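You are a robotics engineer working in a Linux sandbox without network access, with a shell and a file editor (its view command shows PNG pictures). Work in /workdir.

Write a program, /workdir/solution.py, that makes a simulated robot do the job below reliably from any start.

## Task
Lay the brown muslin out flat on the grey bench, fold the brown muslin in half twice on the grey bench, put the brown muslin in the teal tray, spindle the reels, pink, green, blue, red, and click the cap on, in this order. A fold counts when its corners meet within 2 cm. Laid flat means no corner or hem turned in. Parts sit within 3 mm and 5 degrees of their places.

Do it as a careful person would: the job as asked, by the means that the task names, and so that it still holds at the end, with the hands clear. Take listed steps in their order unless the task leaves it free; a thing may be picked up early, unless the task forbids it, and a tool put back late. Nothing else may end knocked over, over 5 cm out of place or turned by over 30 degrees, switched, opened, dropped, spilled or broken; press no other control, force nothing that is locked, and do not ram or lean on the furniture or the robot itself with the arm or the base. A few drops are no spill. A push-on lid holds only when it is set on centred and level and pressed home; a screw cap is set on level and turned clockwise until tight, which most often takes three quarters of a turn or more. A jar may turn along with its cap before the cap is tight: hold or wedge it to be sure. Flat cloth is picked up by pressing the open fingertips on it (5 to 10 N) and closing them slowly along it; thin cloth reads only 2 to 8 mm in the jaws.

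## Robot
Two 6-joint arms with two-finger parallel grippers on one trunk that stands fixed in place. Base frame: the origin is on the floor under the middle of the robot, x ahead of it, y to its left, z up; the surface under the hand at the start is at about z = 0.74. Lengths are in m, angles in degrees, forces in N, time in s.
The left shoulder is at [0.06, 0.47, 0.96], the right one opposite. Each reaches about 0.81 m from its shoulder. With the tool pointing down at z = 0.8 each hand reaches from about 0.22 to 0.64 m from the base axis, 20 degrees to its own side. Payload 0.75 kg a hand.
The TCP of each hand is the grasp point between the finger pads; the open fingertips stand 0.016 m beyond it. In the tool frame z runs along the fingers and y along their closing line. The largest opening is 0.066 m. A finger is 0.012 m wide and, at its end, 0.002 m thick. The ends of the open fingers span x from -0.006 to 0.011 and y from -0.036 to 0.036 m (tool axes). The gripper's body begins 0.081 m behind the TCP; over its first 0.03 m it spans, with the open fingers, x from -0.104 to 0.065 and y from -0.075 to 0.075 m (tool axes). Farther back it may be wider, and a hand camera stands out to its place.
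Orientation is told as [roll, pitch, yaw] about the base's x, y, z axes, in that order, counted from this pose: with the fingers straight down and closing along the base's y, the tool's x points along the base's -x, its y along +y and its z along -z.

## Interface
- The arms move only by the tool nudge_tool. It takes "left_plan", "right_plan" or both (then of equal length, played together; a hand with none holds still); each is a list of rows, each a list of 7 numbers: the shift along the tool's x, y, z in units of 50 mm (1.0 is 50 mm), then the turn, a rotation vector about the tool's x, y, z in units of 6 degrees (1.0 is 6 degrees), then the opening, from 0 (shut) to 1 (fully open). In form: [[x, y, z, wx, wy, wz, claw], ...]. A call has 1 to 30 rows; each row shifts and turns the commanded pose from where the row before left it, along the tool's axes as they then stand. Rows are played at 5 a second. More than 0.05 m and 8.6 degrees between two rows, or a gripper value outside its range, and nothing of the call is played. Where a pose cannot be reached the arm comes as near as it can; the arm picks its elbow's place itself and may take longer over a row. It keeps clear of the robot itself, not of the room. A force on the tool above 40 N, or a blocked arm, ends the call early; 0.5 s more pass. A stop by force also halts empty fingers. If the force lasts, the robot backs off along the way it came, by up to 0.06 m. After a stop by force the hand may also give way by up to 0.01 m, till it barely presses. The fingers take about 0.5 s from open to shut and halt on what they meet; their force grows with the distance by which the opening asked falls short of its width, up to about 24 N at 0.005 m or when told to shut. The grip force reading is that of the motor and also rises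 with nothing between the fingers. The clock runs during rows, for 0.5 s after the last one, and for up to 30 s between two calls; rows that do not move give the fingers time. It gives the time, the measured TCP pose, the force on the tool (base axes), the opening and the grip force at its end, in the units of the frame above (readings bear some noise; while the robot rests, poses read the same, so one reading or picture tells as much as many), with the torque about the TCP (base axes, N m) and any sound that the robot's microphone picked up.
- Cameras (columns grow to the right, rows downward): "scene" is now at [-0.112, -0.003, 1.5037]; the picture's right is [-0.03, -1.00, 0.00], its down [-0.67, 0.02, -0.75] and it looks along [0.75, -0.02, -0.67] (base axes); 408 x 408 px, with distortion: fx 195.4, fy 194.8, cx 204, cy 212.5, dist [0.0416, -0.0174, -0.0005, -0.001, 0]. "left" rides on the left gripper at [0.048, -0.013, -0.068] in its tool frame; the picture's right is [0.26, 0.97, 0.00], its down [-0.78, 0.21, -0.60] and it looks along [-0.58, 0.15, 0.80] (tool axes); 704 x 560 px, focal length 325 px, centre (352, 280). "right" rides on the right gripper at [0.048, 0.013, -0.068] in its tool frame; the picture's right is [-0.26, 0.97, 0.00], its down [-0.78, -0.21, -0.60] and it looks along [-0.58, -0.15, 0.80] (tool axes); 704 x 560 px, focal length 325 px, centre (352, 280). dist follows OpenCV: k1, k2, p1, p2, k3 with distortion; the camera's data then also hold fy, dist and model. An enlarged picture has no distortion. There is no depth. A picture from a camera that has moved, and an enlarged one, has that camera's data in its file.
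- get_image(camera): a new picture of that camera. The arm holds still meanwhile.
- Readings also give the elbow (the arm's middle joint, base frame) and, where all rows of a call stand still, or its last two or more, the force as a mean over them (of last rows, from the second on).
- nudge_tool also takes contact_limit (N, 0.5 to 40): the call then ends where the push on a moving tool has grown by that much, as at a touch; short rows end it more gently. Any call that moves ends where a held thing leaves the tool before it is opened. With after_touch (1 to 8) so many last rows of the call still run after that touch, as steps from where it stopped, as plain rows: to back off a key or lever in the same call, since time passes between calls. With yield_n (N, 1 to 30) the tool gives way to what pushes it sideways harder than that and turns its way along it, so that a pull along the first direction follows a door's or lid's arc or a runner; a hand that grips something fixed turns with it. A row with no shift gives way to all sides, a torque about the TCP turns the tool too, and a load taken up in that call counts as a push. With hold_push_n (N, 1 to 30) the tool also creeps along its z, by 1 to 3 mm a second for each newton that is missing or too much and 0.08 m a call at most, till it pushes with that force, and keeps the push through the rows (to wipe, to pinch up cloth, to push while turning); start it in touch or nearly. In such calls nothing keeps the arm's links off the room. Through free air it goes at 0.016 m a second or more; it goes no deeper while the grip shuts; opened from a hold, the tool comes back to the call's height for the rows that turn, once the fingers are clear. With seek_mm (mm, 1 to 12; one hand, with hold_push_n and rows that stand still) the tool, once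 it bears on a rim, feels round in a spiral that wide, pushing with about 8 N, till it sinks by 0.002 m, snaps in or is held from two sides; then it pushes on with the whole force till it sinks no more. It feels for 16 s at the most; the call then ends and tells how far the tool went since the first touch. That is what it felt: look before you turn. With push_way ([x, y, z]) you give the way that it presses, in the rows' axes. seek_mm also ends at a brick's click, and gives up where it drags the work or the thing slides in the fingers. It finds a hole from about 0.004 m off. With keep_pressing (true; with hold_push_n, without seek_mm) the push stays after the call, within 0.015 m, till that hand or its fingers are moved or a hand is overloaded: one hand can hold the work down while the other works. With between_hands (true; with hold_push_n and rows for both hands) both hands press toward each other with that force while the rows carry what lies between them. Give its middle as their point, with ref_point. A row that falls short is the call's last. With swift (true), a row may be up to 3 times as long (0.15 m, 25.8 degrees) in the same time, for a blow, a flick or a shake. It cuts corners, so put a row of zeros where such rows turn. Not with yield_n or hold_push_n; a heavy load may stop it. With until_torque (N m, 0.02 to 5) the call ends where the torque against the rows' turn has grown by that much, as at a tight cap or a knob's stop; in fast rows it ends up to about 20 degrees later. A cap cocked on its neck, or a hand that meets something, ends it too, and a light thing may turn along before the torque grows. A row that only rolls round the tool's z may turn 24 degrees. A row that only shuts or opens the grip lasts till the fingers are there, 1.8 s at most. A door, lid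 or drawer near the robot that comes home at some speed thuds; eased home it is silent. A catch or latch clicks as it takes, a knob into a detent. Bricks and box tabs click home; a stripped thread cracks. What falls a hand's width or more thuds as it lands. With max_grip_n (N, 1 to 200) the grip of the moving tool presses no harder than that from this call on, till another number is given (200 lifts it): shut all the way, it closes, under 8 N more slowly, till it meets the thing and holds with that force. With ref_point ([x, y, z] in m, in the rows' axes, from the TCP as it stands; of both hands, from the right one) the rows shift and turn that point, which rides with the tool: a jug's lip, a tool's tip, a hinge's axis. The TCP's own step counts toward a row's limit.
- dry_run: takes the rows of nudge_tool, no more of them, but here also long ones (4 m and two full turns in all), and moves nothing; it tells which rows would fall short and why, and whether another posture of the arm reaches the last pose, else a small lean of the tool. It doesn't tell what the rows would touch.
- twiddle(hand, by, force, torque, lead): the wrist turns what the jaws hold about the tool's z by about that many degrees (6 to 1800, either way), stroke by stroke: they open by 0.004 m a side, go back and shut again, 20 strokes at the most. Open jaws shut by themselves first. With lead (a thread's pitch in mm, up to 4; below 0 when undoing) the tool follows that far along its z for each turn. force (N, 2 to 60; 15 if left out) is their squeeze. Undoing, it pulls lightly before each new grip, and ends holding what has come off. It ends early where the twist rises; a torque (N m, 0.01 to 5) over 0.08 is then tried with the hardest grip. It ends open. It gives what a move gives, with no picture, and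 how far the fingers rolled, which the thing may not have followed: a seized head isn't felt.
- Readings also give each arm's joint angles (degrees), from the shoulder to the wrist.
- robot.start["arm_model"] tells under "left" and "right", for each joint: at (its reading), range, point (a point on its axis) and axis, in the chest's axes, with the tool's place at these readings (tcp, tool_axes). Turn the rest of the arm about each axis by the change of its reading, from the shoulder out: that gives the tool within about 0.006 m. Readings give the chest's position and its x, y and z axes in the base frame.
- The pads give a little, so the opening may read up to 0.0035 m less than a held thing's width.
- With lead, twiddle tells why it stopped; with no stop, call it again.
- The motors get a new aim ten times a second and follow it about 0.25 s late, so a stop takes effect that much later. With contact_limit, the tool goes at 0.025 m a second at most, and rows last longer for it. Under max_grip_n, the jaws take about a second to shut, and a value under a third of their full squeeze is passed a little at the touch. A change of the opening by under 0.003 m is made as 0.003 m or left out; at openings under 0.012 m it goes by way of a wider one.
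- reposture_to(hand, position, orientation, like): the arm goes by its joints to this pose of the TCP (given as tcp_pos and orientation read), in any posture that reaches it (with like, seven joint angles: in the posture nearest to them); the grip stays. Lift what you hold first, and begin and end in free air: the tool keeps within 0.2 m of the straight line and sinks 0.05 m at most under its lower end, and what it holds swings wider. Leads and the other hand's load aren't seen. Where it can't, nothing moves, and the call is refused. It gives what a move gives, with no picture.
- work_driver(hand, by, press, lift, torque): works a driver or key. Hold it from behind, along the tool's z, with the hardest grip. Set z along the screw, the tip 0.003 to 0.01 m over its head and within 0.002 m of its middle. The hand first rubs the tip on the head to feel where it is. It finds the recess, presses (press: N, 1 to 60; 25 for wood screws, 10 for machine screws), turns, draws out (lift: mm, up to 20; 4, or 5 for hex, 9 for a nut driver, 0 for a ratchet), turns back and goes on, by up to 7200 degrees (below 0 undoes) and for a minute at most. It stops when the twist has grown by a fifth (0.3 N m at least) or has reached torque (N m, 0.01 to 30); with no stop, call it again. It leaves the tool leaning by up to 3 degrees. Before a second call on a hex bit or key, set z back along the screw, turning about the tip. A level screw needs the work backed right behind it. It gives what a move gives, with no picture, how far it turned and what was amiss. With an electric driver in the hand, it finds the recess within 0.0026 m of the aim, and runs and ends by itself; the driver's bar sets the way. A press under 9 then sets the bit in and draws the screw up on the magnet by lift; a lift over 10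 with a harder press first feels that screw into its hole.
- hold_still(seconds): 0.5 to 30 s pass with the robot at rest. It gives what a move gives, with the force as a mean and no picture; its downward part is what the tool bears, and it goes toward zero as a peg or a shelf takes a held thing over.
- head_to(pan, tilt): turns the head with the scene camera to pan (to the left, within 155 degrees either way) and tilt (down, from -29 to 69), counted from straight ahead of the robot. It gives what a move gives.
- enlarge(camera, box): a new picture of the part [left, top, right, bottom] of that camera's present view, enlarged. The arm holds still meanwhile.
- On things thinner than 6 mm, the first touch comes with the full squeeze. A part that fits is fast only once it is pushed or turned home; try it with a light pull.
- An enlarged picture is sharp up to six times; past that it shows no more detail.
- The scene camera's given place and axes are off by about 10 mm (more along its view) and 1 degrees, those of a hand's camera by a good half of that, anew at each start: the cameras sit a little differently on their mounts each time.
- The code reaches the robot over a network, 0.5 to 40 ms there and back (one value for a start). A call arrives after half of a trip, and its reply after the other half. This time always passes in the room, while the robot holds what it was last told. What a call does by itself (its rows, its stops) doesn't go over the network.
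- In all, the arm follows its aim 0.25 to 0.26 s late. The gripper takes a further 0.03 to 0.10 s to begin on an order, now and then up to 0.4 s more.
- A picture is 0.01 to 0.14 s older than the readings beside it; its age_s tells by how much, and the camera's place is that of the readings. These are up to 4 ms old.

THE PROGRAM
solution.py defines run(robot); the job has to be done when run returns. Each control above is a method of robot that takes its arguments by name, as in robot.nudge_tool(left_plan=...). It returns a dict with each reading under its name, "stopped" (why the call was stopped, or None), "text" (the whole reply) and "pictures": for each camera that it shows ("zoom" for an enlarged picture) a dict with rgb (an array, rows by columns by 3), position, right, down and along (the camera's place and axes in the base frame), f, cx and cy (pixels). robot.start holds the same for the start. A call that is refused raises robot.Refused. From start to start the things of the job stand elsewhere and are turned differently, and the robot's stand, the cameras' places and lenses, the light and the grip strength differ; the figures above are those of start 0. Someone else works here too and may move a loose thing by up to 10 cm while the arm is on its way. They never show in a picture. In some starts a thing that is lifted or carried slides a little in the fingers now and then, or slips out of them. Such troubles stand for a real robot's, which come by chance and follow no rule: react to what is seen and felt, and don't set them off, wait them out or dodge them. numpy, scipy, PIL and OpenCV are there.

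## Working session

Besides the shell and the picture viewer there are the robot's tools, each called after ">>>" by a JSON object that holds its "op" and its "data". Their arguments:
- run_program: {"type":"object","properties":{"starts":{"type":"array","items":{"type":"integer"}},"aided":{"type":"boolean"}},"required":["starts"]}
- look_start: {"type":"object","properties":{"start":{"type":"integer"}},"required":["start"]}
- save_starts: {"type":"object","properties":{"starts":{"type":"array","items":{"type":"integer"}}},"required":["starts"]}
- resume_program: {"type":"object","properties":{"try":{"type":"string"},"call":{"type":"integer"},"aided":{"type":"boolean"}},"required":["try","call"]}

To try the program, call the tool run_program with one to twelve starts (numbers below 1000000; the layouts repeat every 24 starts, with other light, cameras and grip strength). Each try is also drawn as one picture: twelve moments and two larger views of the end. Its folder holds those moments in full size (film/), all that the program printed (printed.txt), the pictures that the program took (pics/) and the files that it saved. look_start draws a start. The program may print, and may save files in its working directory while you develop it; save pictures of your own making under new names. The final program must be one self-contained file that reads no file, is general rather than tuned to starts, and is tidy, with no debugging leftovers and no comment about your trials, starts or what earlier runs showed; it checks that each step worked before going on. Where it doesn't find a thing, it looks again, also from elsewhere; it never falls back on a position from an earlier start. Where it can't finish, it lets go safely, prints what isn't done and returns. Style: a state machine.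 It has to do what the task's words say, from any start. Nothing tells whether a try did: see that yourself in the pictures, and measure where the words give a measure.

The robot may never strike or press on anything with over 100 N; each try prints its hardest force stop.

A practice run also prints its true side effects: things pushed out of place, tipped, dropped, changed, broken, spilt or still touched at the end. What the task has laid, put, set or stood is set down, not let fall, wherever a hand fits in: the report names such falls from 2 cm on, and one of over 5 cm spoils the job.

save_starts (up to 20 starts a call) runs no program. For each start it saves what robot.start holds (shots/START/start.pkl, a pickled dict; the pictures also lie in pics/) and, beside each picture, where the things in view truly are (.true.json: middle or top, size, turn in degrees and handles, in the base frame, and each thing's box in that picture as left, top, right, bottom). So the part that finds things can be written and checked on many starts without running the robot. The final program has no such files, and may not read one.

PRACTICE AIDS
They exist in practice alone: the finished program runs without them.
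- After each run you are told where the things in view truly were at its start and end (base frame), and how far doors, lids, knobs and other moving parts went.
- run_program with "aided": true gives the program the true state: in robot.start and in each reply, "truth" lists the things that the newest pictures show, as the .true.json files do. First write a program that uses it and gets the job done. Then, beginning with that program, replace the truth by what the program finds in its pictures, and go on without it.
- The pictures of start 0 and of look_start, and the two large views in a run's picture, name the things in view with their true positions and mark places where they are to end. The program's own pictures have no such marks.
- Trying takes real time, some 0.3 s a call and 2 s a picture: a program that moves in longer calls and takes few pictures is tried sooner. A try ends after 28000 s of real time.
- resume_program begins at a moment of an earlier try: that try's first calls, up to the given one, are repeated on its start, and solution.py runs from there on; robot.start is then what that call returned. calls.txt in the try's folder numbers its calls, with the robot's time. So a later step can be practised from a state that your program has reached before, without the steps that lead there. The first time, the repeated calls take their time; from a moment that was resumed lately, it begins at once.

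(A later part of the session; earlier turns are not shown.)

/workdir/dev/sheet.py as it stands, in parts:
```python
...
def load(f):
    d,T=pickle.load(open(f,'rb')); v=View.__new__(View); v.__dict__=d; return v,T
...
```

```bash
cd /workdir && cat src/d_calibration.py src/e_handling.py
```

```text
# ---------------------------------------------------------------- finding the true poses of arms and cameras

def finger_edges(opening, count):
    """Points on the outline of both fingers in the tool frame, and the outline's directions there."""
    points, tangents = [], []
    for side in (1, -1):
        for (a, b), (first, last) in zip(FINGER_EDGES, ((0.12, 0.7), (0.3, 0.7), (0.15, 1.0))):
            line = a + np.linspace(first, last, count)[:, None] * (b - a) + [0, opening / 2, 0]
            points.append(line * [1, side, 1])
            tangents.append(np.tile(unit(b - a) * [1, side, 1], (count, 1)))
    return np.concatenate(points), np.concatenate(tangents)


class Survey:
    """Fits the errors of both arms and all cameras to pictures of the reels, the board and the bench's edges."""

    def __init__(self, rig):
        self.rig = rig
        self.shots = []
        self.fingers = {}
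        self.holes = {}
        self.board = None       # x, y, yaw
        self.tray = None        # x, y, yaw
        self.bench = None       # front and right edge as distances from the origin, and yaw

    def add(self, camera, view):
        shot = {"camera": camera, "view": view, "hidden": None, "holes": {}}
        if camera != "scene":
            shot["pose"] = read_pose(self.rig.reading, camera)
            shot["joints"] = self.rig.arms[camera].joints(*shot["pose"])[:2]
        hsv = hsv_of(view.rgb, bench_grey(view))
        for name in REEL_RADIUS:
            pixel = find_reel_hole(view, hsv, name, self.holes.get(name), 0.09)
            if pixel is not None:
                shot["holes"][name] = pixel
                self.holes.setdefault(name, view.on_level(pixel, BOARD_Z + REEL_HEIGHT))
        self.shots.append(shot)

    def measure_fingers(self, hand):
        """The fingers are what stays dark in all pictures of a hand; their outline shows how the camera sits."""
        arm, shots = self.rig.arms[hand], [s for s in self.shots if s["camera"] == hand]
        rgb = np.max([s["view"].rgb for s in shots], 0)
        grey = rgb.mean(2)
        dark = opened((grey < 0.5 * np.percentile(grey, 75)).astype(np.uint8), 1)
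        for shot in shots:
            shot["hidden"] = cv2.dilate(dark, disc(3))
        view = shots[0]["view"].moved(*arm.mount)
        view.rgb = rgb
        points, tangents = finger_edges(self.rig.opening(hand), 8)
        tips = []
        for side, (mask, _, _) in zip((-1, 1), sorted(blobs(dark)[:2], key=lambda blob: blob[2][0])):
            edge = outline(mask)
            tips.append(edge[np.argmin(edge @ [1.2 * side, 1.0])])
        corners = (FINGER_EDGES[1, 0] + [0, self.rig.opening(hand) / 2, 0]) * [[1, -1, 1], [1, 1, 1]]
        spread = arm.ERROR_SPREAD[11:]

        def mounted(x):
            return view.moved(*arm.camera_mount(np.r_[np.zeros(11), x]))

        x = least_squares(lambda x: np.r_[(mounted(x).project(corners) - tips).ravel(), x / spread],
                          np.zeros(6), x_scale=spread).x
        for reach in (8, 4, 2):
            pixels, normals, found = find_edges(mounted(x), points, tangents, reach)
            x = least_squares(lambda x: np.r_[np.sum((mounted(x).project(points) - pixels) * normals, 1)[found] / 0.4,
                                              x / spread], x, x_scale=spread, loss="soft_l1").x
        arm.errors[11:] = x
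        self.fingers[hand] = view, points[found], pixels[found], normals[found]

    def guess_board(self, view):
        chart = Chart((0.15, -0.75), (0.95, 0.85), 0.004)
        hsv = chart.draw(view, hsv_of(view.rgb, bench_grey(view)), BOARD_Z)
        score = (colour_mask(hsv, "board") & (hsv[..., 2] < 0.9)) - 1.5 * ((hsv[..., 2] > 0.88) & (hsv[..., 1] < 0.1))
        middle = np.mean([p[:2] for p in self.holes.values()], 0)
        near = np.linalg.norm(chart.points(0.0)[..., :2] - middle, axis=-1) < 0.2
        return best_rectangle(chart, score, BOARD_SIZE, np.arange(-90, 90, 3.0), near)

    @staticmethod
    def board_edges(board):
        return polygon_edges(rectangle(board[:2], BOARD_SIZE, board[2]), BOARD_Z, 16)

    @staticmethod
    def bench_edges(bench):
        ahead = toward(bench[2])
        front = bench[0] * ahead + np.linspace(-0.6, 0.6, 49)[:, None] * perp(ahead)
        right = bench[1] * perp(ahead) + np.linspace(0.33, 0.9, 16)[:, None] * ahead
        ways = np.r_[np.tile(perp(ahead), (len(front), 1)), np.tile(ahead, (len(right), 1))]
        return at_height(np.r_[front, right], BENCH_Z), at_height(ways, 0.0)

    def guess_bench(self):
        """The bench ends where its grey ends in the hands' pictures."""
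        chart = Chart((0.1, -0.95), (0.9, 0.6), 0.003)
        grey, seen = np.zeros(chart.shape), np.zeros(chart.shape)
        for shot in self.shots:
            if shot["camera"] != "scene":
                view = shot["view"]
                hsv = hsv_of(view.rgb, bench_grey(view))
                shows = chart.draw(view, 1 - shot["hidden"], BENCH_Z)
                grey += shows * chart.draw(view, ((hsv[..., 1] < 0.13) & (hsv[..., 2] > 0.6)).astype(np.uint8), BENCH_Z)
                seen += shows
        points = chart.points(0.0)[..., :2][seen > 0]
        vote = (grey / np.maximum(seen, 1) - 0.5)[seen > 0]

        def best_edge(way):
            order = np.argsort(-points @ way)
            total = np.where(points[order] @ way < self.board[:2] @ way - 0.08, np.cumsum(vote[order]), -np.inf)
            return total.max(), points[order[total.argmax()]] @ way

        yaw = max(np.arange(-20, 20.1, 0.5), key=lambda yaw: best_edge(toward(yaw))[0])
        front = best_edge(toward(yaw))[1]
        points, vote = (a[points @ toward(yaw) > front] for a in (points, vote))
        self.bench = np.array([front, best_edge(perp(toward(yaw)))[1], yaw])

    def cameras(self, errors):
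        """Places and axes of all shots' cameras, given the errors of the arms and of the scene camera."""
        places, axes = np.zeros((len(self.shots), 3)), np.zeros((len(self.shots), 3, 3))
        for camera, (index, place, pose, points, ways) in self.groups.items():
            if camera == "scene":
                places[index], axes[index] = place + errors[camera][:3], turn(errors[camera][3:]) @ pose
                continue
            arm = self.rig.arms[camera]
            offset, mount = arm.camera_mount(errors[camera])
            rotation, shift = arm.error_motion(points, ways, errors[camera])
            places[index] = (rotation @ (place + pose @ offset)[..., None])[..., 0] + shift
            axes[index] = rotation @ pose @ mount
        return places, axes

    def group_shots(self):
        self.groups = {}
        for camera in HANDS + ("scene",):
            index = [i for i, s in enumerate(self.shots) if s["camera"] == camera]
            shots = [self.shots[i] for i in index]
            if camera == "scene":
                self.groups[camera] = (index, np.array([s["view"].place for s in shots]),
                                       np.array([s["view"].axes for s in shots]), None, None)
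            else:
                self.groups[camera] = (index, *(np.array([s[key][k] for s in shots])
                                                for key in ("pose", "joints") for k in (0, 1)))

    def landmarks(self, holes, board, tray, bench):
        return np.concatenate([holes, self.board_edges(board)[0], tray_edges(tray)[0], self.bench_edges(bench)[0]])

    def sightings(self, shot, reaches):
        """Landmark numbers, pixels and measuring directions in one shot; edges are sought within their reaches."""
        names, view = list(self.holes), shot["view"]
        rows = [([names.index(name)], [uv], [1.5 * way])
                for (name, uv), way in itertools.product(shot["holes"].items(), np.eye(2))]
        first = len(names)
        for thing, (points, tangents) in (("board", self.board_edges(self.board)), ("tray", tray_edges(self.tray)),
                                          ("bench", self.bench_edges(self.bench))):
            if thing in reaches:
                outside = faces(view, points, tangents)
                uv, across, found = find_edges(
                    view, points, tangents, reaches[thing], shot["hidden"], tealness(view) if thing == "tray" else None,
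                    {"board": outside, "tray": ~outside, "bench": None}[thing])
                if thing == "tray":
                    found &= ~outside
                if thing == "bench" and shot["camera"] == "scene":
                    found &= np.abs(tangents[:, 0]) > 0.5
                rows.append((first + np.nonzero(found)[0], uv[found], across[found]))
            first += len(points)
        return [np.concatenate([row[k] for row in rows] or [np.zeros((0,) + (2,) * (k > 0))]) for k in range(3)]

    def adjust(self, scale, reaches):
        """One round of the fit, tolerant of misses beyond scale (pixels); tells each camera's share of close ones."""
        names, rig = list(self.holes), self.rig
        seen = [self.sightings(shot, reaches) for shot in self.shots]
        index = np.repeat(np.arange(len(seen)), [len(s[0]) for s in seen])
        mark, pixel, normal = (np.concatenate(part) for part in zip(*seen))
        focal, centre = (np.array([getattr(s["view"], key) for s in self.shots])[index] for key in ("focal", "centre"))
        parts = [rig.arms["left"].errors, rig.arms["right"].errors, rig.scene_error,
                 np.ravel([self.holes[n] for n in names]), self.board, self.tray, self.bench]
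        cuts = np.cumsum([len(p) for p in parts])[:-1]
        start = np.concatenate(parts)
        spread = np.r_[Arm.ERROR_SPREAD, Arm.ERROR_SPREAD, [0.012] * 3, np.radians([1.2] * 3),
                       [0.1, 0.1, 0.003] * len(names), [0.1, 0.1, 20] * 3]
        prior = np.where(np.arange(len(start)) < cuts[2], 0.0, start)
        prior[cuts[2] + 2:cuts[3]:3] = BOARD_Z + REEL_HEIGHT - 0.002

        def residuals(x):
            left, right, scene, holes, *outlines = np.split(x, cuts)
            errors = {"left": left, "right": right, "scene": scene}
            places, axes = self.cameras(errors)
            marks = self.landmarks(holes.reshape(-1, 3), *outlines)
            local = np.einsum("ni,nij->nj", marks[mark.astype(int)] - places[index], axes[index])
            misses = [np.sum((local[:, :2] / local[:, 2:] * focal + centre - pixel) * normal, 1) / scale]
            for hand, (view, points, uv, across) in self.fingers.items():
                mounted = view.moved(*rig.arms[hand].camera_mount(errors[hand]))
                misses.append(np.sum((mounted.project(points) - uv) * across, 1) / 0.5)
            misses = np.concatenate(misses)
            return np.r_[np.sign(misses) * np.sqrt(np.log1p(misses ** 2)), (x - prior) / spread]

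        fit = least_squares(residuals, start, x_scale=spread, max_nfev=12)
        left, right, rig.scene_error, holes, self.board, self.tray, self.bench = np.split(fit.x, cuts)
        rig.arms["left"].errors, rig.arms["right"].errors = left, right
        self.holes = dict(zip(names, holes.reshape(-1, 3)))
        for shot, place, axes in zip(self.shots, *self.cameras({"left": left, "right": right, "scene": rig.scene_error})):
            shot["view"] = shot["view"].moved(place, axes)
        close = np.abs(fit.fun[:len(index)]) < 1.2
        cameras = np.array([s["camera"] for s in self.shots])[index]
        return {camera: float(close[cameras == camera].sum() / max((cameras == camera).sum(), 100))
                for camera in self.groups}

    def solve(self):
        """Fit everything, from coarse to fine; tells for each camera what share of its measurements agree."""
        for hand in HANDS:
            self.measure_fingers(hand)
        self.group_shots()
        self.board, self.tray, self.bench = np.zeros((3, 3))
        self.adjust(6.0, {})
        self.board, self.tray = self.guess_board(self.shots[0]["view"]), guess_tray(self.shots[0]["view"])
        self.adjust(4.0, {"tray": 45})
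        self.adjust(1.5, {"tray": 20, "board": 10})
        self.adjust(0.8, {"tray": 8, "board": 5})
        self.guess_bench()
        self.adjust(0.6, {"tray": 4, "board": 3, "bench": 6})
        return self.adjust(0.4, {"tray": 3, "board": 2, "bench": 2})


# ---------------------------------------------------------------- handling cloth and tray

PARKED = {"left": (np.array([0.31, 0.50, 1.04]), pointing(0)), "right": (np.array([0.36, -0.42, 1.02]), pointing(0))}
PINCH_PRESS = 7.0
PINCH_OPENING = 0.032


def tip_clearance(axes):
    """How far the middle of a leaning fingertip stands above its lowest corner."""
    return FINGERTIP_HALF_WIDTH * abs(axes[2, 0])


def reachable_pose(rig, hand, tip, axes):
    """The pose with the fingertips at tip, leaned from these axes as far as the arm needs."""
    leaned = rig.arms[hand].leaned_to_reach(np.asarray(tip, float), axes)
    if leaned is None:
        raise Trouble(f"the {hand} hand cannot reach {np.round(tip, 2)}")
    return tip_pose(tip, leaned)


def travel(rig, goals, height, **options):
    """Go up to that height, across, and down to the goals."""
    routes = {}
    for hand, (place, axes) in goals.items():
        here, now = rig.pose(hand)
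        routes[hand] = [reachable_pose(rig, hand, at_height(p + a @ FINGERTIP, max(height, (p + a @ FINGERTIP)[2])), a)
                        for p, a in ((here, now), (place, axes))] + [(place, axes)]
    return rig.follow(routes, **options)


def park(rig, hands=HANDS):
    away = [h for h in hands if norm(rig.pose(h)[0] - PARKED[h][0]) > 0.03]
    if away:
        travel(rig, {h: PARKED[h] for h in away}, 0.93)


def bench_pose(spot, axes, rise=0.0):
    return tip_pose(at_height(spot, BENCH_Z + 0.002 + rise + tip_clearance(axes)), axes)


def pushing_down(rig, hand, force):
    return {"hold_push_n": force, "push_way": [float(x) for x in -rig.pose(hand)[1][2]]}


def press_on_bench(rig, hand, pose, force):
    rig.follow({hand: [pose, rig.arms[hand].pressing_pose(*pose, -0.7 * force * UP)]}, step=0.008, pressing=True)
    rig.set_jaws({hand: rig.jaws[hand]}, rows=3, **pushing_down(rig, hand, force))


def holds_cloth(rig, hand):
    return rig.opening(hand) > 0.0005


def pinch(rig, hand, spot, axes, opening):
    """Press the open fingertips on the cloth, shut them slowly and lift a little; tells whether they hold it."""
    rig.move({hand: bench_pose(spot, axes, 0.015)}, within=0.002, opening={hand: opening})
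    press_on_bench(rig, hand, bench_pose(spot, axes), PINCH_PRESS)
    log('  pressed', f3(spot, 4), st(rig, hand))
    rig.set_jaws({hand: 0.007}, rows=3, **pushing_down(rig, hand, PINCH_PRESS))
    rig.set_jaws({hand: 0.0})
    log('  shut', st(rig, hand))
    rig.follow({hand: [bench_pose(spot, axes), bench_pose(spot, axes, 0.02)]}, step=0.012)
    log('  lifted', st(rig, hand))
    return holds_cloth(rig, hand)


def carry(rig, routes, step=0.03):
    """Take the cloth through waypoints (tip, axes), the hands leaning as far as their arms need."""
    poses = {}
    for hand, route in routes.items():
        poses[hand] = [reachable_pose(rig, hand, tip, axes) for tip, axes in route]
    stopped = rig.follow(poses, step=step)
    if stopped or not all(holds_cloth(rig, hand) for hand in routes):
        raise Trouble("the muslin slipped out of the fingers")


def glide(rig, goals, step=0.03):
    """Carry the cloth straight to each hand's (tip, axes)."""
    shares = np.linspace(0, 1, 2 + int(max(norm(tip - rig.tip(h)) for h, (tip, _) in goals.items()) / 0.07))[1:]
    routes = {}
    for hand, (tip, axes) in goals.items():
        here, now = rig.tip(hand), rig.pose(hand)[1]
        last = reachable_pose(rig, hand, tip, axes)[1]
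        routes[hand] = [(here + t * (tip - here), now @ turn(t * rotvec_of(now.T @ last))) for t in shares]
    carry(rig, routes, step)


def stretch(rig, most):
    """Move the hands apart until the cloth between them is taut; tells how far apart they are."""
    while True:
        apart = rig.tip("left") - rig.tip("right")
        if norm(apart) > most:
            return norm(apart)
        carry(rig, {h: [(rig.tip(h) + SIDE[h] * 0.01 * unit(apart), rig.pose(h)[1])] for h in HANDS})
        gain = norm(rig.tip("left") - rig.tip("right")) - norm(apart)
        log('   stretch', f3(norm(apart) + gain), f3(gain), f3(rig.force('left'), 1), f3(rig.force('right'), 1))
        if gain < 0.008:
            return norm(apart) + gain


def lay_route(end, way, length, axes):
    """Waypoints that lay a hanging cloth of that length out behind a hand going that way to its end."""
    shape = ((1.08, 1.04), (1.0, 0.92), (0.8, 0.7), (0.6, 0.52), (0.4, 0.34), (0.22, 0.17), (0.09, 0.07), (0.0, 0.05))
    return [(at_height(end - back * length * way, BENCH_Z + up * length), axes) for back, up in shape]


def slide_tray(rig, tray, goals):
    """Take the tray by its left wall and slide it through the goals (x, y, yaw)."""
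    def grip(pose, z):
        outward = perp(toward(pose[2]))
        return tip_pose(at_height(pose[:2] + outward * (TRAY_SIZE / 2 - 0.003), z), pointing(pose[2]))

    low = BENCH_Z + 0.013
    travel(rig, {"left": grip(tray, low + 0.04)}, 0.88, opening={"left": 0.036})
    rig.move({"left": grip(tray, low + 0.035)}, within=0.002)
    rig.move({"left": grip(tray, low)}, step=0.015)
    rig.set_jaws({"left": 0.0}, rows=2)
    log('  tray gripped', st(rig, 'left'))
    rig.follow({"left": [grip(goal, low) for goal in goals]}, step=0.015)
    rig.move({"left": grip(goals[-1], low)}, step=0.015)
    log('  tray slid', st(rig, 'left'))
    rig.set_jaws({"left": 0.025})
    rig.move({"left": grip(goals[-1], low + 0.06)})
```

```bash
cd /workdir && cat src/g_muslin.py dev/debug.py dev/t2.py dev/t3.py build.py
```

```text
# ---------------------------------------------------------------- the muslin

class Muslin:
    """Spreading, folding and carrying the muslin on the free part of the bench."""

    def __init__(self, rig, front, right, posts):
        self.rig, self.front, self.right, self.posts = rig, front, right, posts
        self.near = np.array([front + 0.2, right + 0.15])

    def see(self):
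        zone = at_height(rectangle((self.front + 0.2, self.right + 0.19), (0.44, 0.56), 0.0), BENCH_Z)
        sheet = Sheet(self.rig.scene_view(zone), self.front, self.near)
        self.near = sheet.middle
        return sheet

    def plan_pinch(self, hand, sheet, target, closing=None, opening=PINCH_OPENING):
        """The best (cost, spot, axes) for pinching the cloth by the target, closing along that heading if it can."""
        arm, best = self.rig.arms[hand], None
        for yaw in arm.heading_to(target) + np.arange(-90, 91, 15):
            spot = sheet.pinch_spot(target, yaw, opening)
            if spot is None:
                continue
            cost = 100 * norm(spot - target) + abs(yaw - arm.heading_to(target)) / 150
            cost += 0 if closing is None else abs(wrap(yaw + 90 - closing, 180)) / 30
            axes = None if best and cost >= best[0] else arm.level_grip(at_height(spot, BENCH_Z), yaw)
            if axes is not None and clearance(hand, bench_pose(spot, axes), opening, self.posts) > 0.006:
                cost += (lean_of(axes) / 25) ** 2
                best = min(best or (np.inf,), (cost, spot, axes), key=lambda plan: plan[0])
        return best

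    def take(self, hand, plan, opening=PINCH_OPENING):
        _, spot, axes = plan
        travel(self.rig, {hand: bench_pose(spot, axes, 0.06)}, 0.9, opening={hand: opening})
        save(f'h{self.rig.ncall:03d}', self.rig.look(hand))
        if not pinch(self.rig, hand, spot, axes, opening):
            raise Trouble("the fingers did not catch the muslin")

    def let_go(self):
        """Lower whatever the hands hold to the bench, open them and park them."""
        rig = self.rig
        holding = [h for h in HANDS if rig.jaws[h] == 0 and holds_cloth(rig, h)]
        if holding:
            rig.follow({h: [reachable_pose(rig, h, at_height(rig.tip(h), BENCH_Z + 0.025), pointing(yaw_of(rig.pose(h)[1])))]
                        for h in holding})
        rig.set_jaws({h: 0.04 for h in HANDS})
        park(rig)

    @staticmethod
    def corner_doubt(tip):
        """Near 0 for a tip that looks like a flat corner of the cloth."""
        return abs(tip["angle"] - 88) / 25 + tip["crooked"] / 0.004

    def lift_by_a_corner(self, sheet, hands=HANDS):
        plans = [(plan[0] / 3 + self.corner_doubt(tip) - 8 * norm(tip["point"] - sheet.middle), hand, plan)
                 for tip in sheet.tips() for hand in hands
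                 for plan in [self.plan_pinch(hand, sheet, tip["point"], heading(tip["inward"]) + 90)] if plan]
        if not plans:
            raise Trouble("no part of the muslin is within reach")
        _, hand, plan = min(plans, key=lambda choice: choice[0])
        self.take(hand, plan)
        axes = pointing(self.rig.arms[hand].heading_to(sheet.middle))
        over = np.array([self.front + 0.16, self.right + 0.13])
        glide(self.rig, {hand: (at_height((self.rig.tip(hand)[:2] + sheet.middle) / 2, BENCH_Z + 0.2), axes)})
        glide(self.rig, {hand: (at_height(over, BENCH_Z + 0.48), axes)})
        return hand

    def open_crosswise(self, hand):
        """One hand holds the cloth by a corner. The other takes it beside the opposite one, and both lay it out."""
        rig, other = self.rig, OTHER[hand]
        ends = {"right": ((0.07, 0.31), (0.22, 0.02)), "left": ((0.1, 0.05), (0.2, 0.42))}[hand]
        first, last = (np.array([self.front, self.right]) + end for end in ends)
        axes = pointing(rig.arms[hand].heading_to((first + last) / 2))
        route = [(at_height(first + t * (last - first), BENCH_Z + up), axes)
                 for t, up in ((0, 0.46), (0.15, 0.42), (0.4, 0.33), (0.65, 0.24), (0.85, 0.17), (1, 0.13))]
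        glide(rig, {hand: route[0]})
        carry(rig, {hand: route[1:]}, step=0.022)
        sheet = self.see()
        save(f'k{rig.ncall:03d}', sheet.view)
        end = int(np.argmax(sheet.edge @ unit(first - last)))
        beside = [sheet.edge[(end + k * round(0.06 / sheet.STEP)) % len(sheet.edge)] for k in (1, -1)]
        plans = [plan for point in beside for plan in [self.plan_pinch(other, sheet, point)] if plan]
        if not plans:
            raise Trouble("the trailing end of the muslin is out of reach")
        self.take(other, min(plans, key=lambda plan: plan[0]))
        x, middle = self.front + 0.06, self.right + 0.2
        axes = {h: pointing(-SIDE[h] * 35) for h in HANDS}
        glide(rig, {h: (np.array([x, middle + SIDE[h] * 0.12, BENCH_Z + 0.32]), axes[h]) for h in HANDS})
        apart = stretch(rig, 0.43)
        routes = {h: lay_route(np.array([self.front + 0.27, self.right + 0.02 + apart * (h == "left")]), toward(0), 0.25, axes[h])
                  for h in HANDS}
        glide(rig, {h: routes[h][0] for h in HANDS})
        carry(rig, {h: routes[h][1:] for h in HANDS}, step=0.022)
        self.let_go()

    def hems(self, sheet):
        """Pairs of tips that look like the two ends of one hem, the most likely first."""
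        pairs = []
        for a, b in itertools.permutations(sheet.tips(), 2):
            arc, length = sheet.arc(a["index"], b["index"]), norm(b["point"] - a["point"])
            bow = np.abs((arc - a["point"]) @ perp(unit(b["point"] - a["point"]))).max()
            if 0.27 < length < 0.36 and bow < 0.04:
                pairs.append((abs(length - 0.33) / 0.02 + bow / 0.012 + self.corner_doubt(a) + self.corner_doubt(b), a, b))
        return sorted(pairs, key=lambda pair: pair[0])

    def plan_hem(self, sheet):
        choices = []
        for doubt, a, b in self.hems(sheet):
            tips = dict(zip(("right", "left"), sorted((a, b), key=lambda tip: tip["point"][1])))
            plans = {h: self.plan_pinch(h, sheet, tips[h]["point"], heading(tips[h]["inward"]) + 90) for h in HANDS}
            log('  hem', f3(a['point']), f3(b['point']), f3(doubt, 1), [p and f3(p[0], 1) for p in plans.values()])
            if all(plans.values()):
                choices.append((doubt + sum(plan[0] for plan in plans.values()) / 6, tips, plans))
        return min(choices, key=lambda choice: choice[0])[1:] if choices else None

    def lay_by_hem(self, sheet, tips, plans):
        """Lift the cloth by the two ends of a hem and lay it out with the same side up."""
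        rig = self.rig
        hem = tips["left"]["point"] - tips["right"]["point"]
        way = toward(0) if (sheet.middle - tips["right"]["point"]) @ perp(hem) > 0 else toward(180)
        for hand in HANDS:
            self.take(hand, plans[hand])
        inset = abs((plans["right"][1] - tips["right"]["point"]) @ perp(unit(hem)))
        x = self.front + 0.012 + (CLOTH_SIDE - inset if way[0] > 0 else inset)
        middle = self.right + CLOTH_SIDE / 2
        axes = {h: pointing(yaw_of(plans[h][2]) + 90 - heading(hem)) for h in HANDS}
        apart = norm(plans["left"][1] - plans["right"][1]) - 0.03
        centre = (plans["left"][1] + plans["right"][1]) / 2
        glide(rig, {h: (at_height(centre + SIDE[h] * apart / 2 * unit(hem) + 0.4 * (sheet.middle - centre), BENCH_Z + 0.15),
                        plans[h][2]) for h in HANDS})
        glide(rig, {h: (np.array([self.front + 0.17, middle + SIDE[h] * apart / 2, BENCH_Z + 0.38]), axes[h]) for h in HANDS})
        apart = stretch(rig, 0.31)
        save(f'a{rig.ncall:03d}', rig.scene_view(np.array([[0.45, -0.15, 1.15], [0.45, 0.3, 1.15], [0.45, 0.1, 0.74]])))
        routes = {h: lay_route(np.array([x, middle + SIDE[h] * apart / 2]), way, CLOTH_SIDE - inset, axes[h]) for h in HANDS}
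        glide(rig, {h: routes[h][0] for h in HANDS})
        carry(rig, {h: routes[h][1:] for h in HANDS}, step=0.022)
        save(f'b{rig.ncall:03d}', self.see().view)
        self.let_go()
import time, pickle, traceback, os
_LOG=[None]
def log(*a):
    if _LOG[0] is None: _LOG[0]=open('log.txt','a')
    print(*a,file=_LOG[0],flush=True)
def f3(v,n=3): return np.round(np.asarray(v,float),n).tolist()
TRUTH={}
_call=Rig.call
def _logged(self,control,**k):
    r=_call(self,control,**k); self.ncall=getattr(self,'ncall',0)+1
    for t in r.get('truth') or []: TRUTH[t['name']]=t
    if r.get('stopped'): log('   STOP',self.ncall,r['stopped'][:150])
    return r
Rig.call=_logged
def st(rig,h): return f"[{rig.ncall} t{rig.reading['time_s']}] {h} tip{f3(rig.tip(h),4)} lean{angle_between(rig.pose(h)[1][:,2],-UP):.0f} F{f3(rig.force(h),1)} w{rig.opening(h)}"
import glob as _glob, copy as _copy
def checkpoint(job,name):
    rig=job.rig; robot=rig.robot; rig.robot=None; rig.reading.pop('pictures',None)
    f=open(f'ck_{rig.ncall:04d}_{name}.pkl','wb'); _P(f).dump((dict(job.__dict__),TRUTH)); f.close(); rig.robot=robot
    open('ck.txt','a').write(f"{rig.ncall} {name} {rig.reading['time_s']} {' '.join(map(str,list(rig.reading['left_tcp_pos'])+list(rig.reading['right_tcp_pos'])))}\n")
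    log('== checkpoint',rig.ncall,name,rig.reading['time_s'])
class _P(pickle.Pickler):
    def persistent_id(self,o):
        return o.__name__ if isinstance(o,type) and globals().get(o.__name__) is o and o.__module__==Trouble.__module__ else None
    def reducer_override(self,o):
        t=type(o)
        if t.__module__==Trouble.__module__ and globals().get(t.__name__) is t and not isinstance(o,type):
            import copyreg; return copyreg._reconstructor,(t,object,None),o.__dict__
        return NotImplemented
class _U(pickle.Unpickler):
    def persistent_load(self,n): return globals()[n]
def restore(job,robot):
    s=robot.start
    if s['time_s']<1: return None
    key=np.r_[s['time_s']*0.01,s['left_tcp_pos'],s['right_tcp_pos']]; c=[]
    for f in _glob.glob('/workdir/runs/*_start'+os.getcwd().split('start')[-1].split('_')[0]+'*/ck.txt'):
        for l in open(f):
            w=l.split(); c.append((round(norm(np.array(w[2:],float)*np.r_[0.01,np.ones(6)]-key),4),-int(f.split('/')[-2][:3]),f[:-6]+f'ck_{int(w[0]):04d}_{w[1]}.pkl',w[1]))
    d,_,f,name=min(c); log('restore',f,d)
    state,T=_U(open(f,'rb')).load(); job.__dict__.update(state); TRUTH.update(T); job.rig.robot=robot
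    return name
def save(name,view):
    cv2.imwrite(name+'.png',view.rgb[...,::-1]); pickle.dump((view.__dict__,dict(TRUTH)),open(name+'.pkl','wb'))
def gauge(job,p):
    B=np.array(TRUTH['small project board']['centre']); p=np.asarray(p,float)
    return (p-B)@turn(UP*np.radians(wrap(job.board[2],180))).T+np.r_[job.board[:2],B[2]]
def tcorners(job): return gauge(job,TRUTH['brown muslin']['own_corners'])
_play=Rig.play
def _checked(self,paths,**k):
    for h,p in paths.items():
        sp=[self.arms[h].spare(a,b) for a,b,_ in p]
        if min(sp)<-1: log('   REACH',h,f3(min(sp),1),f3(p[int(np.argmin(sp))][0]))
    return _play(self,paths,**k)
Rig.play=_checked
SURVEY_VIEWS={'right':[('reels',-0.04,-0.04,0.2,10,0),('reels',0.03,-0.08,0.2,55,5),('reels',0.1,-0.02,0.2,100,0),('reels',-0.03,0.02,0.16,-10,0),
    ('reels',-0.07,0.13,0.2,-50,5),('reels',0.06,0.16,0.17,-70,5),('reels',0.0,0.25,0.2,-75,15),('tray',-0.08,-0.22,0.2,60,15),('reels',-0.05,0.08,0.27,0,20)],
  'left':[('tray',-0.1,0.15,0.2,-45,5),('tray',0.04,0.19,0.18,-100,5),('tray',-0.12,0.0,0.2,5,0),('tray',-0.1,-0.15,0.17,45,10),('tray',0.03,-0.2,0.17,75,0),
    ('reels',0.04,0.24,0.17,-100,0),('reels',-0.08,0.17,0.15,-55,5),('reels',-0.1,0.13,0.18,-10,0),('tray',-0.06,0.03,0.28,-30,25)]}
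class Job:
    def survey(self):
        rig=self.rig
        rig.call('head_to',pan=0,tilt=48)
        rig.move(PARKED,opening={h:FULL_OPENING for h in HANDS})
        rig.scene=View(rig.call('get_image',camera='scene')['pictures']['scene'])
        s=Survey(rig)
        s.add('scene',rig.scene_view(at_height([[0.25,-0.55],[0.25,0.55],[0.9,0]],BENCH_Z)))
        mid={'reels':np.mean(list(s.holes.values()),0),'tray':at_height(guess_tray(s.shots[0]['view']),BENCH_Z+TRAY_HEIGHT)}
        s.add('scene',rig.scene_view(mid['reels']+[0.04,0,0],0.2))
        s.add('scene',rig.scene_view(mid['tray'],0.2))
        for h in ('right','left'):
            for thing,dx,dy,dz,yaw,lean in SURVEY_VIEWS[h]:
                p=mid[thing]+[dx,dy,dz-0.015]; R=rig.arms[h].leaned_to_reach(p,pointing(yaw,lean))
                if R is None: log('unreachable',h,thing,dx,dy,p); continue
                rig.move({h:tip_pose(p,R)}); s.add(h,rig.look(h))
            rig.move({h:PARKED[h]})
        log(s.solve(),s.board,s.tray,s.bench)
        rig.scene=rig.scene.moved(rig.scene.place+rig.scene_error[:3],turn(rig.scene_error[3:])@rig.scene.axes)
        self.board,self.tray,self.bench,self.holes=s.board,s.tray,s.bench,s.holes
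        self.front=self.bench[0]; self.yr=self.board[1]+0.17
        self.spindle=guess_spindle(s.shots[1]['view'],s.board); log('spindle',self.spindle)
        posts=[(*self.spindle,0.008,0.862),(*self.spindle,0.042,0.762)]+[(*p[:2],REEL_RADIUS[n]+0.003,0.778) for n,p in s.holes.items()]
        self.m=Muslin(rig,self.front,self.yr,posts)
    def snap(self):
        sh=self.m.see(); name=f's{self.rig.ncall:03d}'; save(name,sh.view)
        m=TRUTH['brown muslin']; log(name,'corners',f3(tcorners(self)),'open',m['lies_open'],'top',m['top_z'],'area',f3(sh.area/CLOTH_SIDE**2,2)); return sh
    def first(self):
        sh=self.snap(); self.m.lift_by_a_corner(sh,['right'])
        t=self.tray.copy(); t[2]=wrap(t[2],90)
        slide_tray(self.rig,t,[np.array([self.front+0.14,t[1]+0.03,t[2]/2]),np.array([self.front+0.135,t[1]+0.08,0]),np.array([self.front+0.135,self.yr+0.67,0])])
        park(self.rig,['left'])
    def cross(self):
        self.m.open_crosswise('right')
    def hem(self):
        sh=self.snap(); p=self.m.plan_hem(sh)
        try:
            if p: self.m.lay_by_hem(sh,*p)
            else: self.m.open_crosswise(self.m.lift_by_a_corner(sh))
        except Trouble as e: log('TROUBLE',e); self.m.let_go()
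    hem2=hem
    def end(self): self.snap()
STEPS=['survey','first','cross','hem','hem2','end']
def run(robot):
    job=Job(); name=restore(job,robot)
    if name is None: job.rig=Rig(robot)
    for s in STEPS[STEPS.index(name)+1 if name else 0:]:
        try: getattr(job,s)()
        except Exception: log(traceback.format_exc()); return
        checkpoint(job,s)
SURVEY_VIEWS={'right':[('reels',-0.04,-0.04,0.2,10,0),('reels',0.03,-0.08,0.2,55,5),('reels',0.1,-0.02,0.2,100,0),('reels',-0.03,0.02,0.16,-10,0),
    ('reels',-0.07,0.13,0.2,-50,5),('reels',0.06,0.16,0.17,-70,5),('reels',0.0,0.25,0.2,-75,15),('tray',-0.08,-0.22,0.2,60,15),('reels',-0.05,0.08,0.27,0,20)],
  'left':[('tray',-0.1,0.15,0.2,-45,5),('tray',0.04,0.19,0.18,-100,5),('tray',-0.12,0.0,0.2,5,0),('tray',-0.1,-0.15,0.17,45,10),('tray',0.03,-0.2,0.17,75,0),
    ('reels',0.04,0.24,0.17,-100,0),('reels',-0.08,0.17,0.15,-55,5),('reels',-0.1,0.13,0.18,-10,0),('tray',-0.06,0.03,0.28,-30,25)]}
class Job:
    def survey(self):
        rig=self.rig
        rig.call('head_to',pan=0,tilt=48)
        rig.move(PARKED,opening={h:FULL_OPENING for h in HANDS})
        rig.scene=View(rig.call('get_image',camera='scene')['pictures']['scene'])
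        s=Survey(rig)
        s.add('scene',rig.scene_view(at_height([[0.25,-0.55],[0.25,0.55],[0.9,0]],BENCH_Z)))
        mid={'reels':np.mean(list(s.holes.values()),0),'tray':at_height(guess_tray(s.shots[0]['view']),BENCH_Z+TRAY_HEIGHT)}
        s.add('scene',rig.scene_view(mid['reels']+[0.04,0,0],0.2))
        s.add('scene',rig.scene_view(mid['tray'],0.2))
        for h in ('right','left'):
            for thing,dx,dy,dz,yaw,lean in SURVEY_VIEWS[h]:
                p=mid[thing]+[dx,dy,dz-0.015]; R=rig.arms[h].leaned_to_reach(p,pointing(yaw,lean))
                if R is None: log('unreachable',h,thing,dx,dy,p); continue
                rig.move({h:tip_pose(p,R)}); s.add(h,rig.look(h))
            rig.move({h:PARKED[h]})
        log(s.solve(),s.board,s.tray,s.bench)
        rig.scene=rig.scene.moved(rig.scene.place+rig.scene_error[:3],turn(rig.scene_error[3:])@rig.scene.axes)
        self.board,self.tray,self.bench,self.holes=s.board,s.tray,s.bench,s.holes
        self.front=self.bench[0]; self.yr=self.board[1]+0.17
        self.spindle=guess_spindle(s.shots[1]['view'],s.board); log('spindle',self.spindle)
        posts=[(*self.spindle,0.008,0.862),(*self.spindle,0.042,0.762)]+[(*p[:2],REEL_RADIUS[n]+0.003,0.778) for n,p in s.holes.items()]
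        self.m=Muslin(rig,self.front,self.yr,posts)
    def snap(self):
        sh=self.m.see(); name=f's{self.rig.ncall:03d}'; save(name,sh.view)
        m=TRUTH['brown muslin']; log(name,'corners',f3(tcorners(self)),'open',m['lies_open'],'top',m['top_z'],'area',f3(sh.area/CLOTH_SIDE**2,2)); return sh
    def first(self):
        sh=self.snap(); self.m.lift_by_a_corner(sh,['right'])
        t=self.tray.copy(); t[2]=wrap(t[2],90)
        slide_tray(self.rig,t,[np.array([self.front+0.14,t[1]+0.03,t[2]/2]),np.array([self.front+0.135,t[1]+0.08,0]),np.array([self.front+0.135,self.yr+0.67,0])])
        park(self.rig,['left'])
    def cross(self):
        self.m.open_crosswise('right')
    def hem(self):
        sh=self.snap(); p=self.m.plan_hem(sh)
        try:
            if p: self.m.lay_by_hem(sh,*p)
            else: self.m.open_crosswise(self.m.lift_by_a_corner(sh))
        except Trouble as e: log('TROUBLE',e); self.m.let_go()
    hem2=hem
    def end(self): self.snap()
    def tests(self):
        rig=self.rig
        V=[(0.032,45,0.005,7),(0.022,45,0.005,7),(0.022,0,0.005,7),(0.015,0,0.005,7),(0.032,-45,0.005,7),(0.032,0,0.005,4),(0.022,-45,0.005,4),(0.03,-45,None,7),(0.03,0,None,7)]
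        for k,(w,yaw,margin,F) in enumerate(V):
            sh=self.m.see(); save(f'v{k}',sh.view); C=tcorners(self); P={}
            for h,c in (('right',C[0]),('left',C[3])):
                y=-SIDE[h]*yaw; R=pointing(y)
                if margin: spot=sh.pinch_spot(c[:2],y,w,margin)
                else: spot=c[:2]+([0.008,-SIDE[h]*0.008] if yaw else [0.012,-SIDE[h]*0.008])
                P[h]=(spot,R)
            travel(rig,{h:bench_pose(*P[h],0.03) for h in P},0.8,opening={h:w for h in P})
            rig.move({h:bench_pose(*P[h],0.015) for h in P},within=0.002)
            rig.follow({h:[bench_pose(*P[h]),rig.arms[h].pressing_pose(*bench_pose(*P[h]),-0.7*F*UP)] for h in P},step=0.008,pressing=True)
            rig.set_jaws({h:w for h in P},rows=3,hold_push_n=F); t=rig.reading['time_s']
            for h in P: save(f'p{k}_{h}0',rig.look(h))
            log(k,V[k],*[st(rig,h) for h in P])
            rig.set_jaws({h:0.0 for h in P},rows=2,hold_push_n=F); rig.set_jaws({h:0.0 for h in P})
            rig.follow({h:[bench_pose(*P[h]),bench_pose(*P[h],0.03)] for h in P},step=0.012)
            for h in P: save(f'p{k}_{h}1',rig.look(h))
            log('   ->',[rig.opening(h) for h in P],round(rig.reading['time_s']-t,1),f3(tcorners(self)[[0,3]]-C[[0,3]]))
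            rig.follow({h:[bench_pose(*P[h]),rig.arms[h].pressing_pose(*bench_pose(*P[h]),-2*UP)] for h in P},step=0.01,pressing=True)
            rig.set_jaws({h:w+0.004 for h in P},rows=2)
            rig.follow({h:[bench_pose(*P[h]),bench_pose(*P[h],0.03)] for h in P},step=0.012)
            for h in P: save(f'p{k}_{h}2',rig.look(h))
            log('   released',f3(tcorners(self)[[0,3]]-C[[0,3]]))
            rig.move({h:tip_pose([0.3,P[h][0][1]+SIDE[h]*0.13,0.88],pointing(-SIDE[h]*30)) for h in P})
STEPS=['survey','first','cross','hem','hem2','end','tests']
def run(robot):
    job=Job(); name=restore(job,robot)
    if name is None: job.rig=Rig(robot)
    for s in STEPS[STEPS.index(name)+1 if name else 0:]:
        try: getattr(job,s)()
        except Exception: log(traceback.format_exc()); return
        checkpoint(job,s)
import glob,sys
parts=[f for f in sorted(glob.glob('/workdir/src/[a-y]_*.py'))]
code=''.join(open(f).read() for f in parts)
if len(sys.argv)>1:
    code+='\n\n'+open('/workdir/dev/debug.py').read()+'\n\n'+open(sys.argv[1]).read()
open('/workdir/solution.py','w').write(code)
open('/workdir/dev/lib.py','w').write(''.join(open(f).read() for f in parts))
```

View /workdir/start0/pics/000_scene.png

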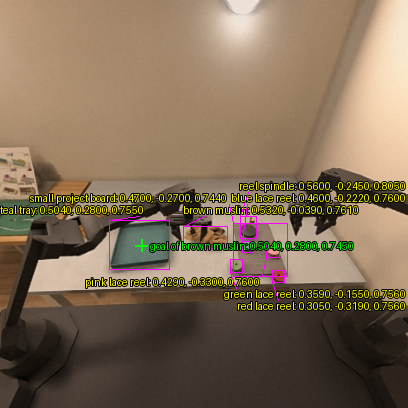

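```bash
cd /workdir && ls runs/015_start14 | head -80 | tr '\n' ' '; python - <<'E'
import pickle,glob
d,T=pickle.load(open('runs/015_start14/v0.pkl','rb'))
for k,v in T.items(): print(k,v)
E
./m 3 420 runs/015_start14/p0_right{0,1,2}.png runs/015_start14/p0_left{0,1,2}.png
```

```text
calls.txt ck.txt ck_0136_end.pkl ck_0313_tests.pkl film film.png log.txt p0_left0.pkl p0_left0.png p0_left1.pkl p0_left1.png p0_left2.pkl p0_left2.png p0_right0.pkl p0_right0.png p0_right1.pkl p0_right1.png p0_right2.pkl p0_right2.png p1_left0.pkl p1_left0.png p1_left1.pkl p1_left1.png p1_left2.pkl p1_left2.png p1_right0.pkl p1_right0.png p1_right1.pkl p1_right1.png p1_right2.pkl p1_right2.png p2_left0.pkl p2_left0.png p2_left1.pkl p2_left1.png p2_left2.pkl p2_left2.png p2_right0.pkl p2_right0.png p2_right1.pkl p2_right1.png p2_right2.pkl p2_right2.png p3_left0.pkl p3_left0.png p3_left1.pkl p3_left1.png p3_left2.pkl p3_left2.png p3_right0.pkl p3_right0.png p3_right1.pkl p3_right1.png p3_right2.pkl p3_right2.png p4_left0.pkl p4_left0.png p4_left1.pkl p4_left1.png p4_left2.pkl p4_left2.png p4_right0.pkl p4_right0.png p4_right1.pkl p4_right1.png p4_right2.pkl p4_right2.png p5_left0.pkl p5_left0.png p5_left1.pkl p5_left1.png p5_left2.pkl p5_left2.png p5_right0.pkl p5_right0.png p5_right1.pkl p5_right1.png p5_right2.pkl p5_right2.png p6_left0.pkl brown muslin {'name': 'brown muslin', 'centre': [0.468, 0.082, 0.741], 'corners': [[0.291, 0.253, 0.752], [0.3, -0.093, 0.741], [0.649, -0.093, 0.741], [0.636, 0.264, 0.741]], 'top_z': 0.752, 'own_corners': [[0.3, -0.093, 0.741], [0.649, -0.093, 0.741], [0.636, 0.264, 0.741], [0.291, 0.253, 0.752]], 'lies_open': 0.96}
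grey bench {'name': 'grey bench', 'top': [0.68, 0.035, 0.74], 'size': [1.4, 0.78], 'yaw': -90.0}
tray {'name': 'tray', 'top': [0.418, 0.573, 0.745], 'size': [0.24, 0.24], 'yaw': -89.0}
pink lace reel {'name': 'pink lace reel', 'centre': [0.422, -0.282, 0.76], 'size': [0.056, 0.056, 0.022], 'yaw': -176.0, 'tilt': 0, 'foot_top_z': [0.749, 0.771]}
green lace reel {'name': 'green lace reel', 'centre': [0.311, -0.159, 0.756], 'size': [0.052, 0.052, 0.022], 'yaw': -144.0, 'tilt': 13, 'foot_top_z': [0.739, 0.774]}
blue lace reel {'name': 'blue lace reel', 'centre': [0.392, -0.385, 0.756], 'size': [0.048, 0.048, 0.022], 'yaw': -86.0, 'tilt': 12, 'foot_top_z': [0.74, 0.772]}
red lace reel {'name': 'red lace reel', 'centre': [0.314, -0.298, 0.758], 'size': [0.044, 0.044, 0.022], 'yaw': -81.0, 'tilt': 22, 'foot_top_z': [0.739, 0.778]}
wooden end cap {'name': 'wooden end cap', 'centre': [0.47, -0.183, 0.757], 'size': [0.022, 0.022, 0.017], 'yaw': -60.0, 'tilt': 0, 'foot_top_z': [0.749, 0.766]}
small project board {'name': 'small project board', 'centre': [0.47, -0.27, 0.744], 'size': [0.19, 0.3, 0.009], 'yaw': -90.0, 'tilt': 0, 'foot_top_z': [0.74, 0.749]}
reel spindle {'name': 'reel spindle', 'centre': [0.56, -0.245, 0.805], 'size': [0.084, 0.084, 0.112], 'yaw': -90.0, 'tilt': 0, 'foot_top_z': [0.749, 0.861]}
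teal tray {'name': 'teal tray', 'centre': [0.418, 0.573, 0.755], 'size': [0.25, 0.25, 0.03], 'yaw': -89.0, 'tilt': 0, 'foot_top_z': [0.74, 0.77]}
yellow t-shirt {'name': 'yellow t-shirt', 'centre': [0.643, 0.549, 0.772], 'corners': [[0.545, 0.605, 0.748], [0.69, 0.432, 0.748], [0.742, 0.505, 0.742], [0.572, 0.649, 0.744]], 'top_z': 0.851, 'own_corners': [[0.564, 0.545, 0.741], [0.636, 0.553, 0.741], [0.692, 0.451, 0.741], [0.588, 0.626, 0.741]], 'lies_open': 0.2, 'neck': [0.727, 0.527, 0.745]}
```

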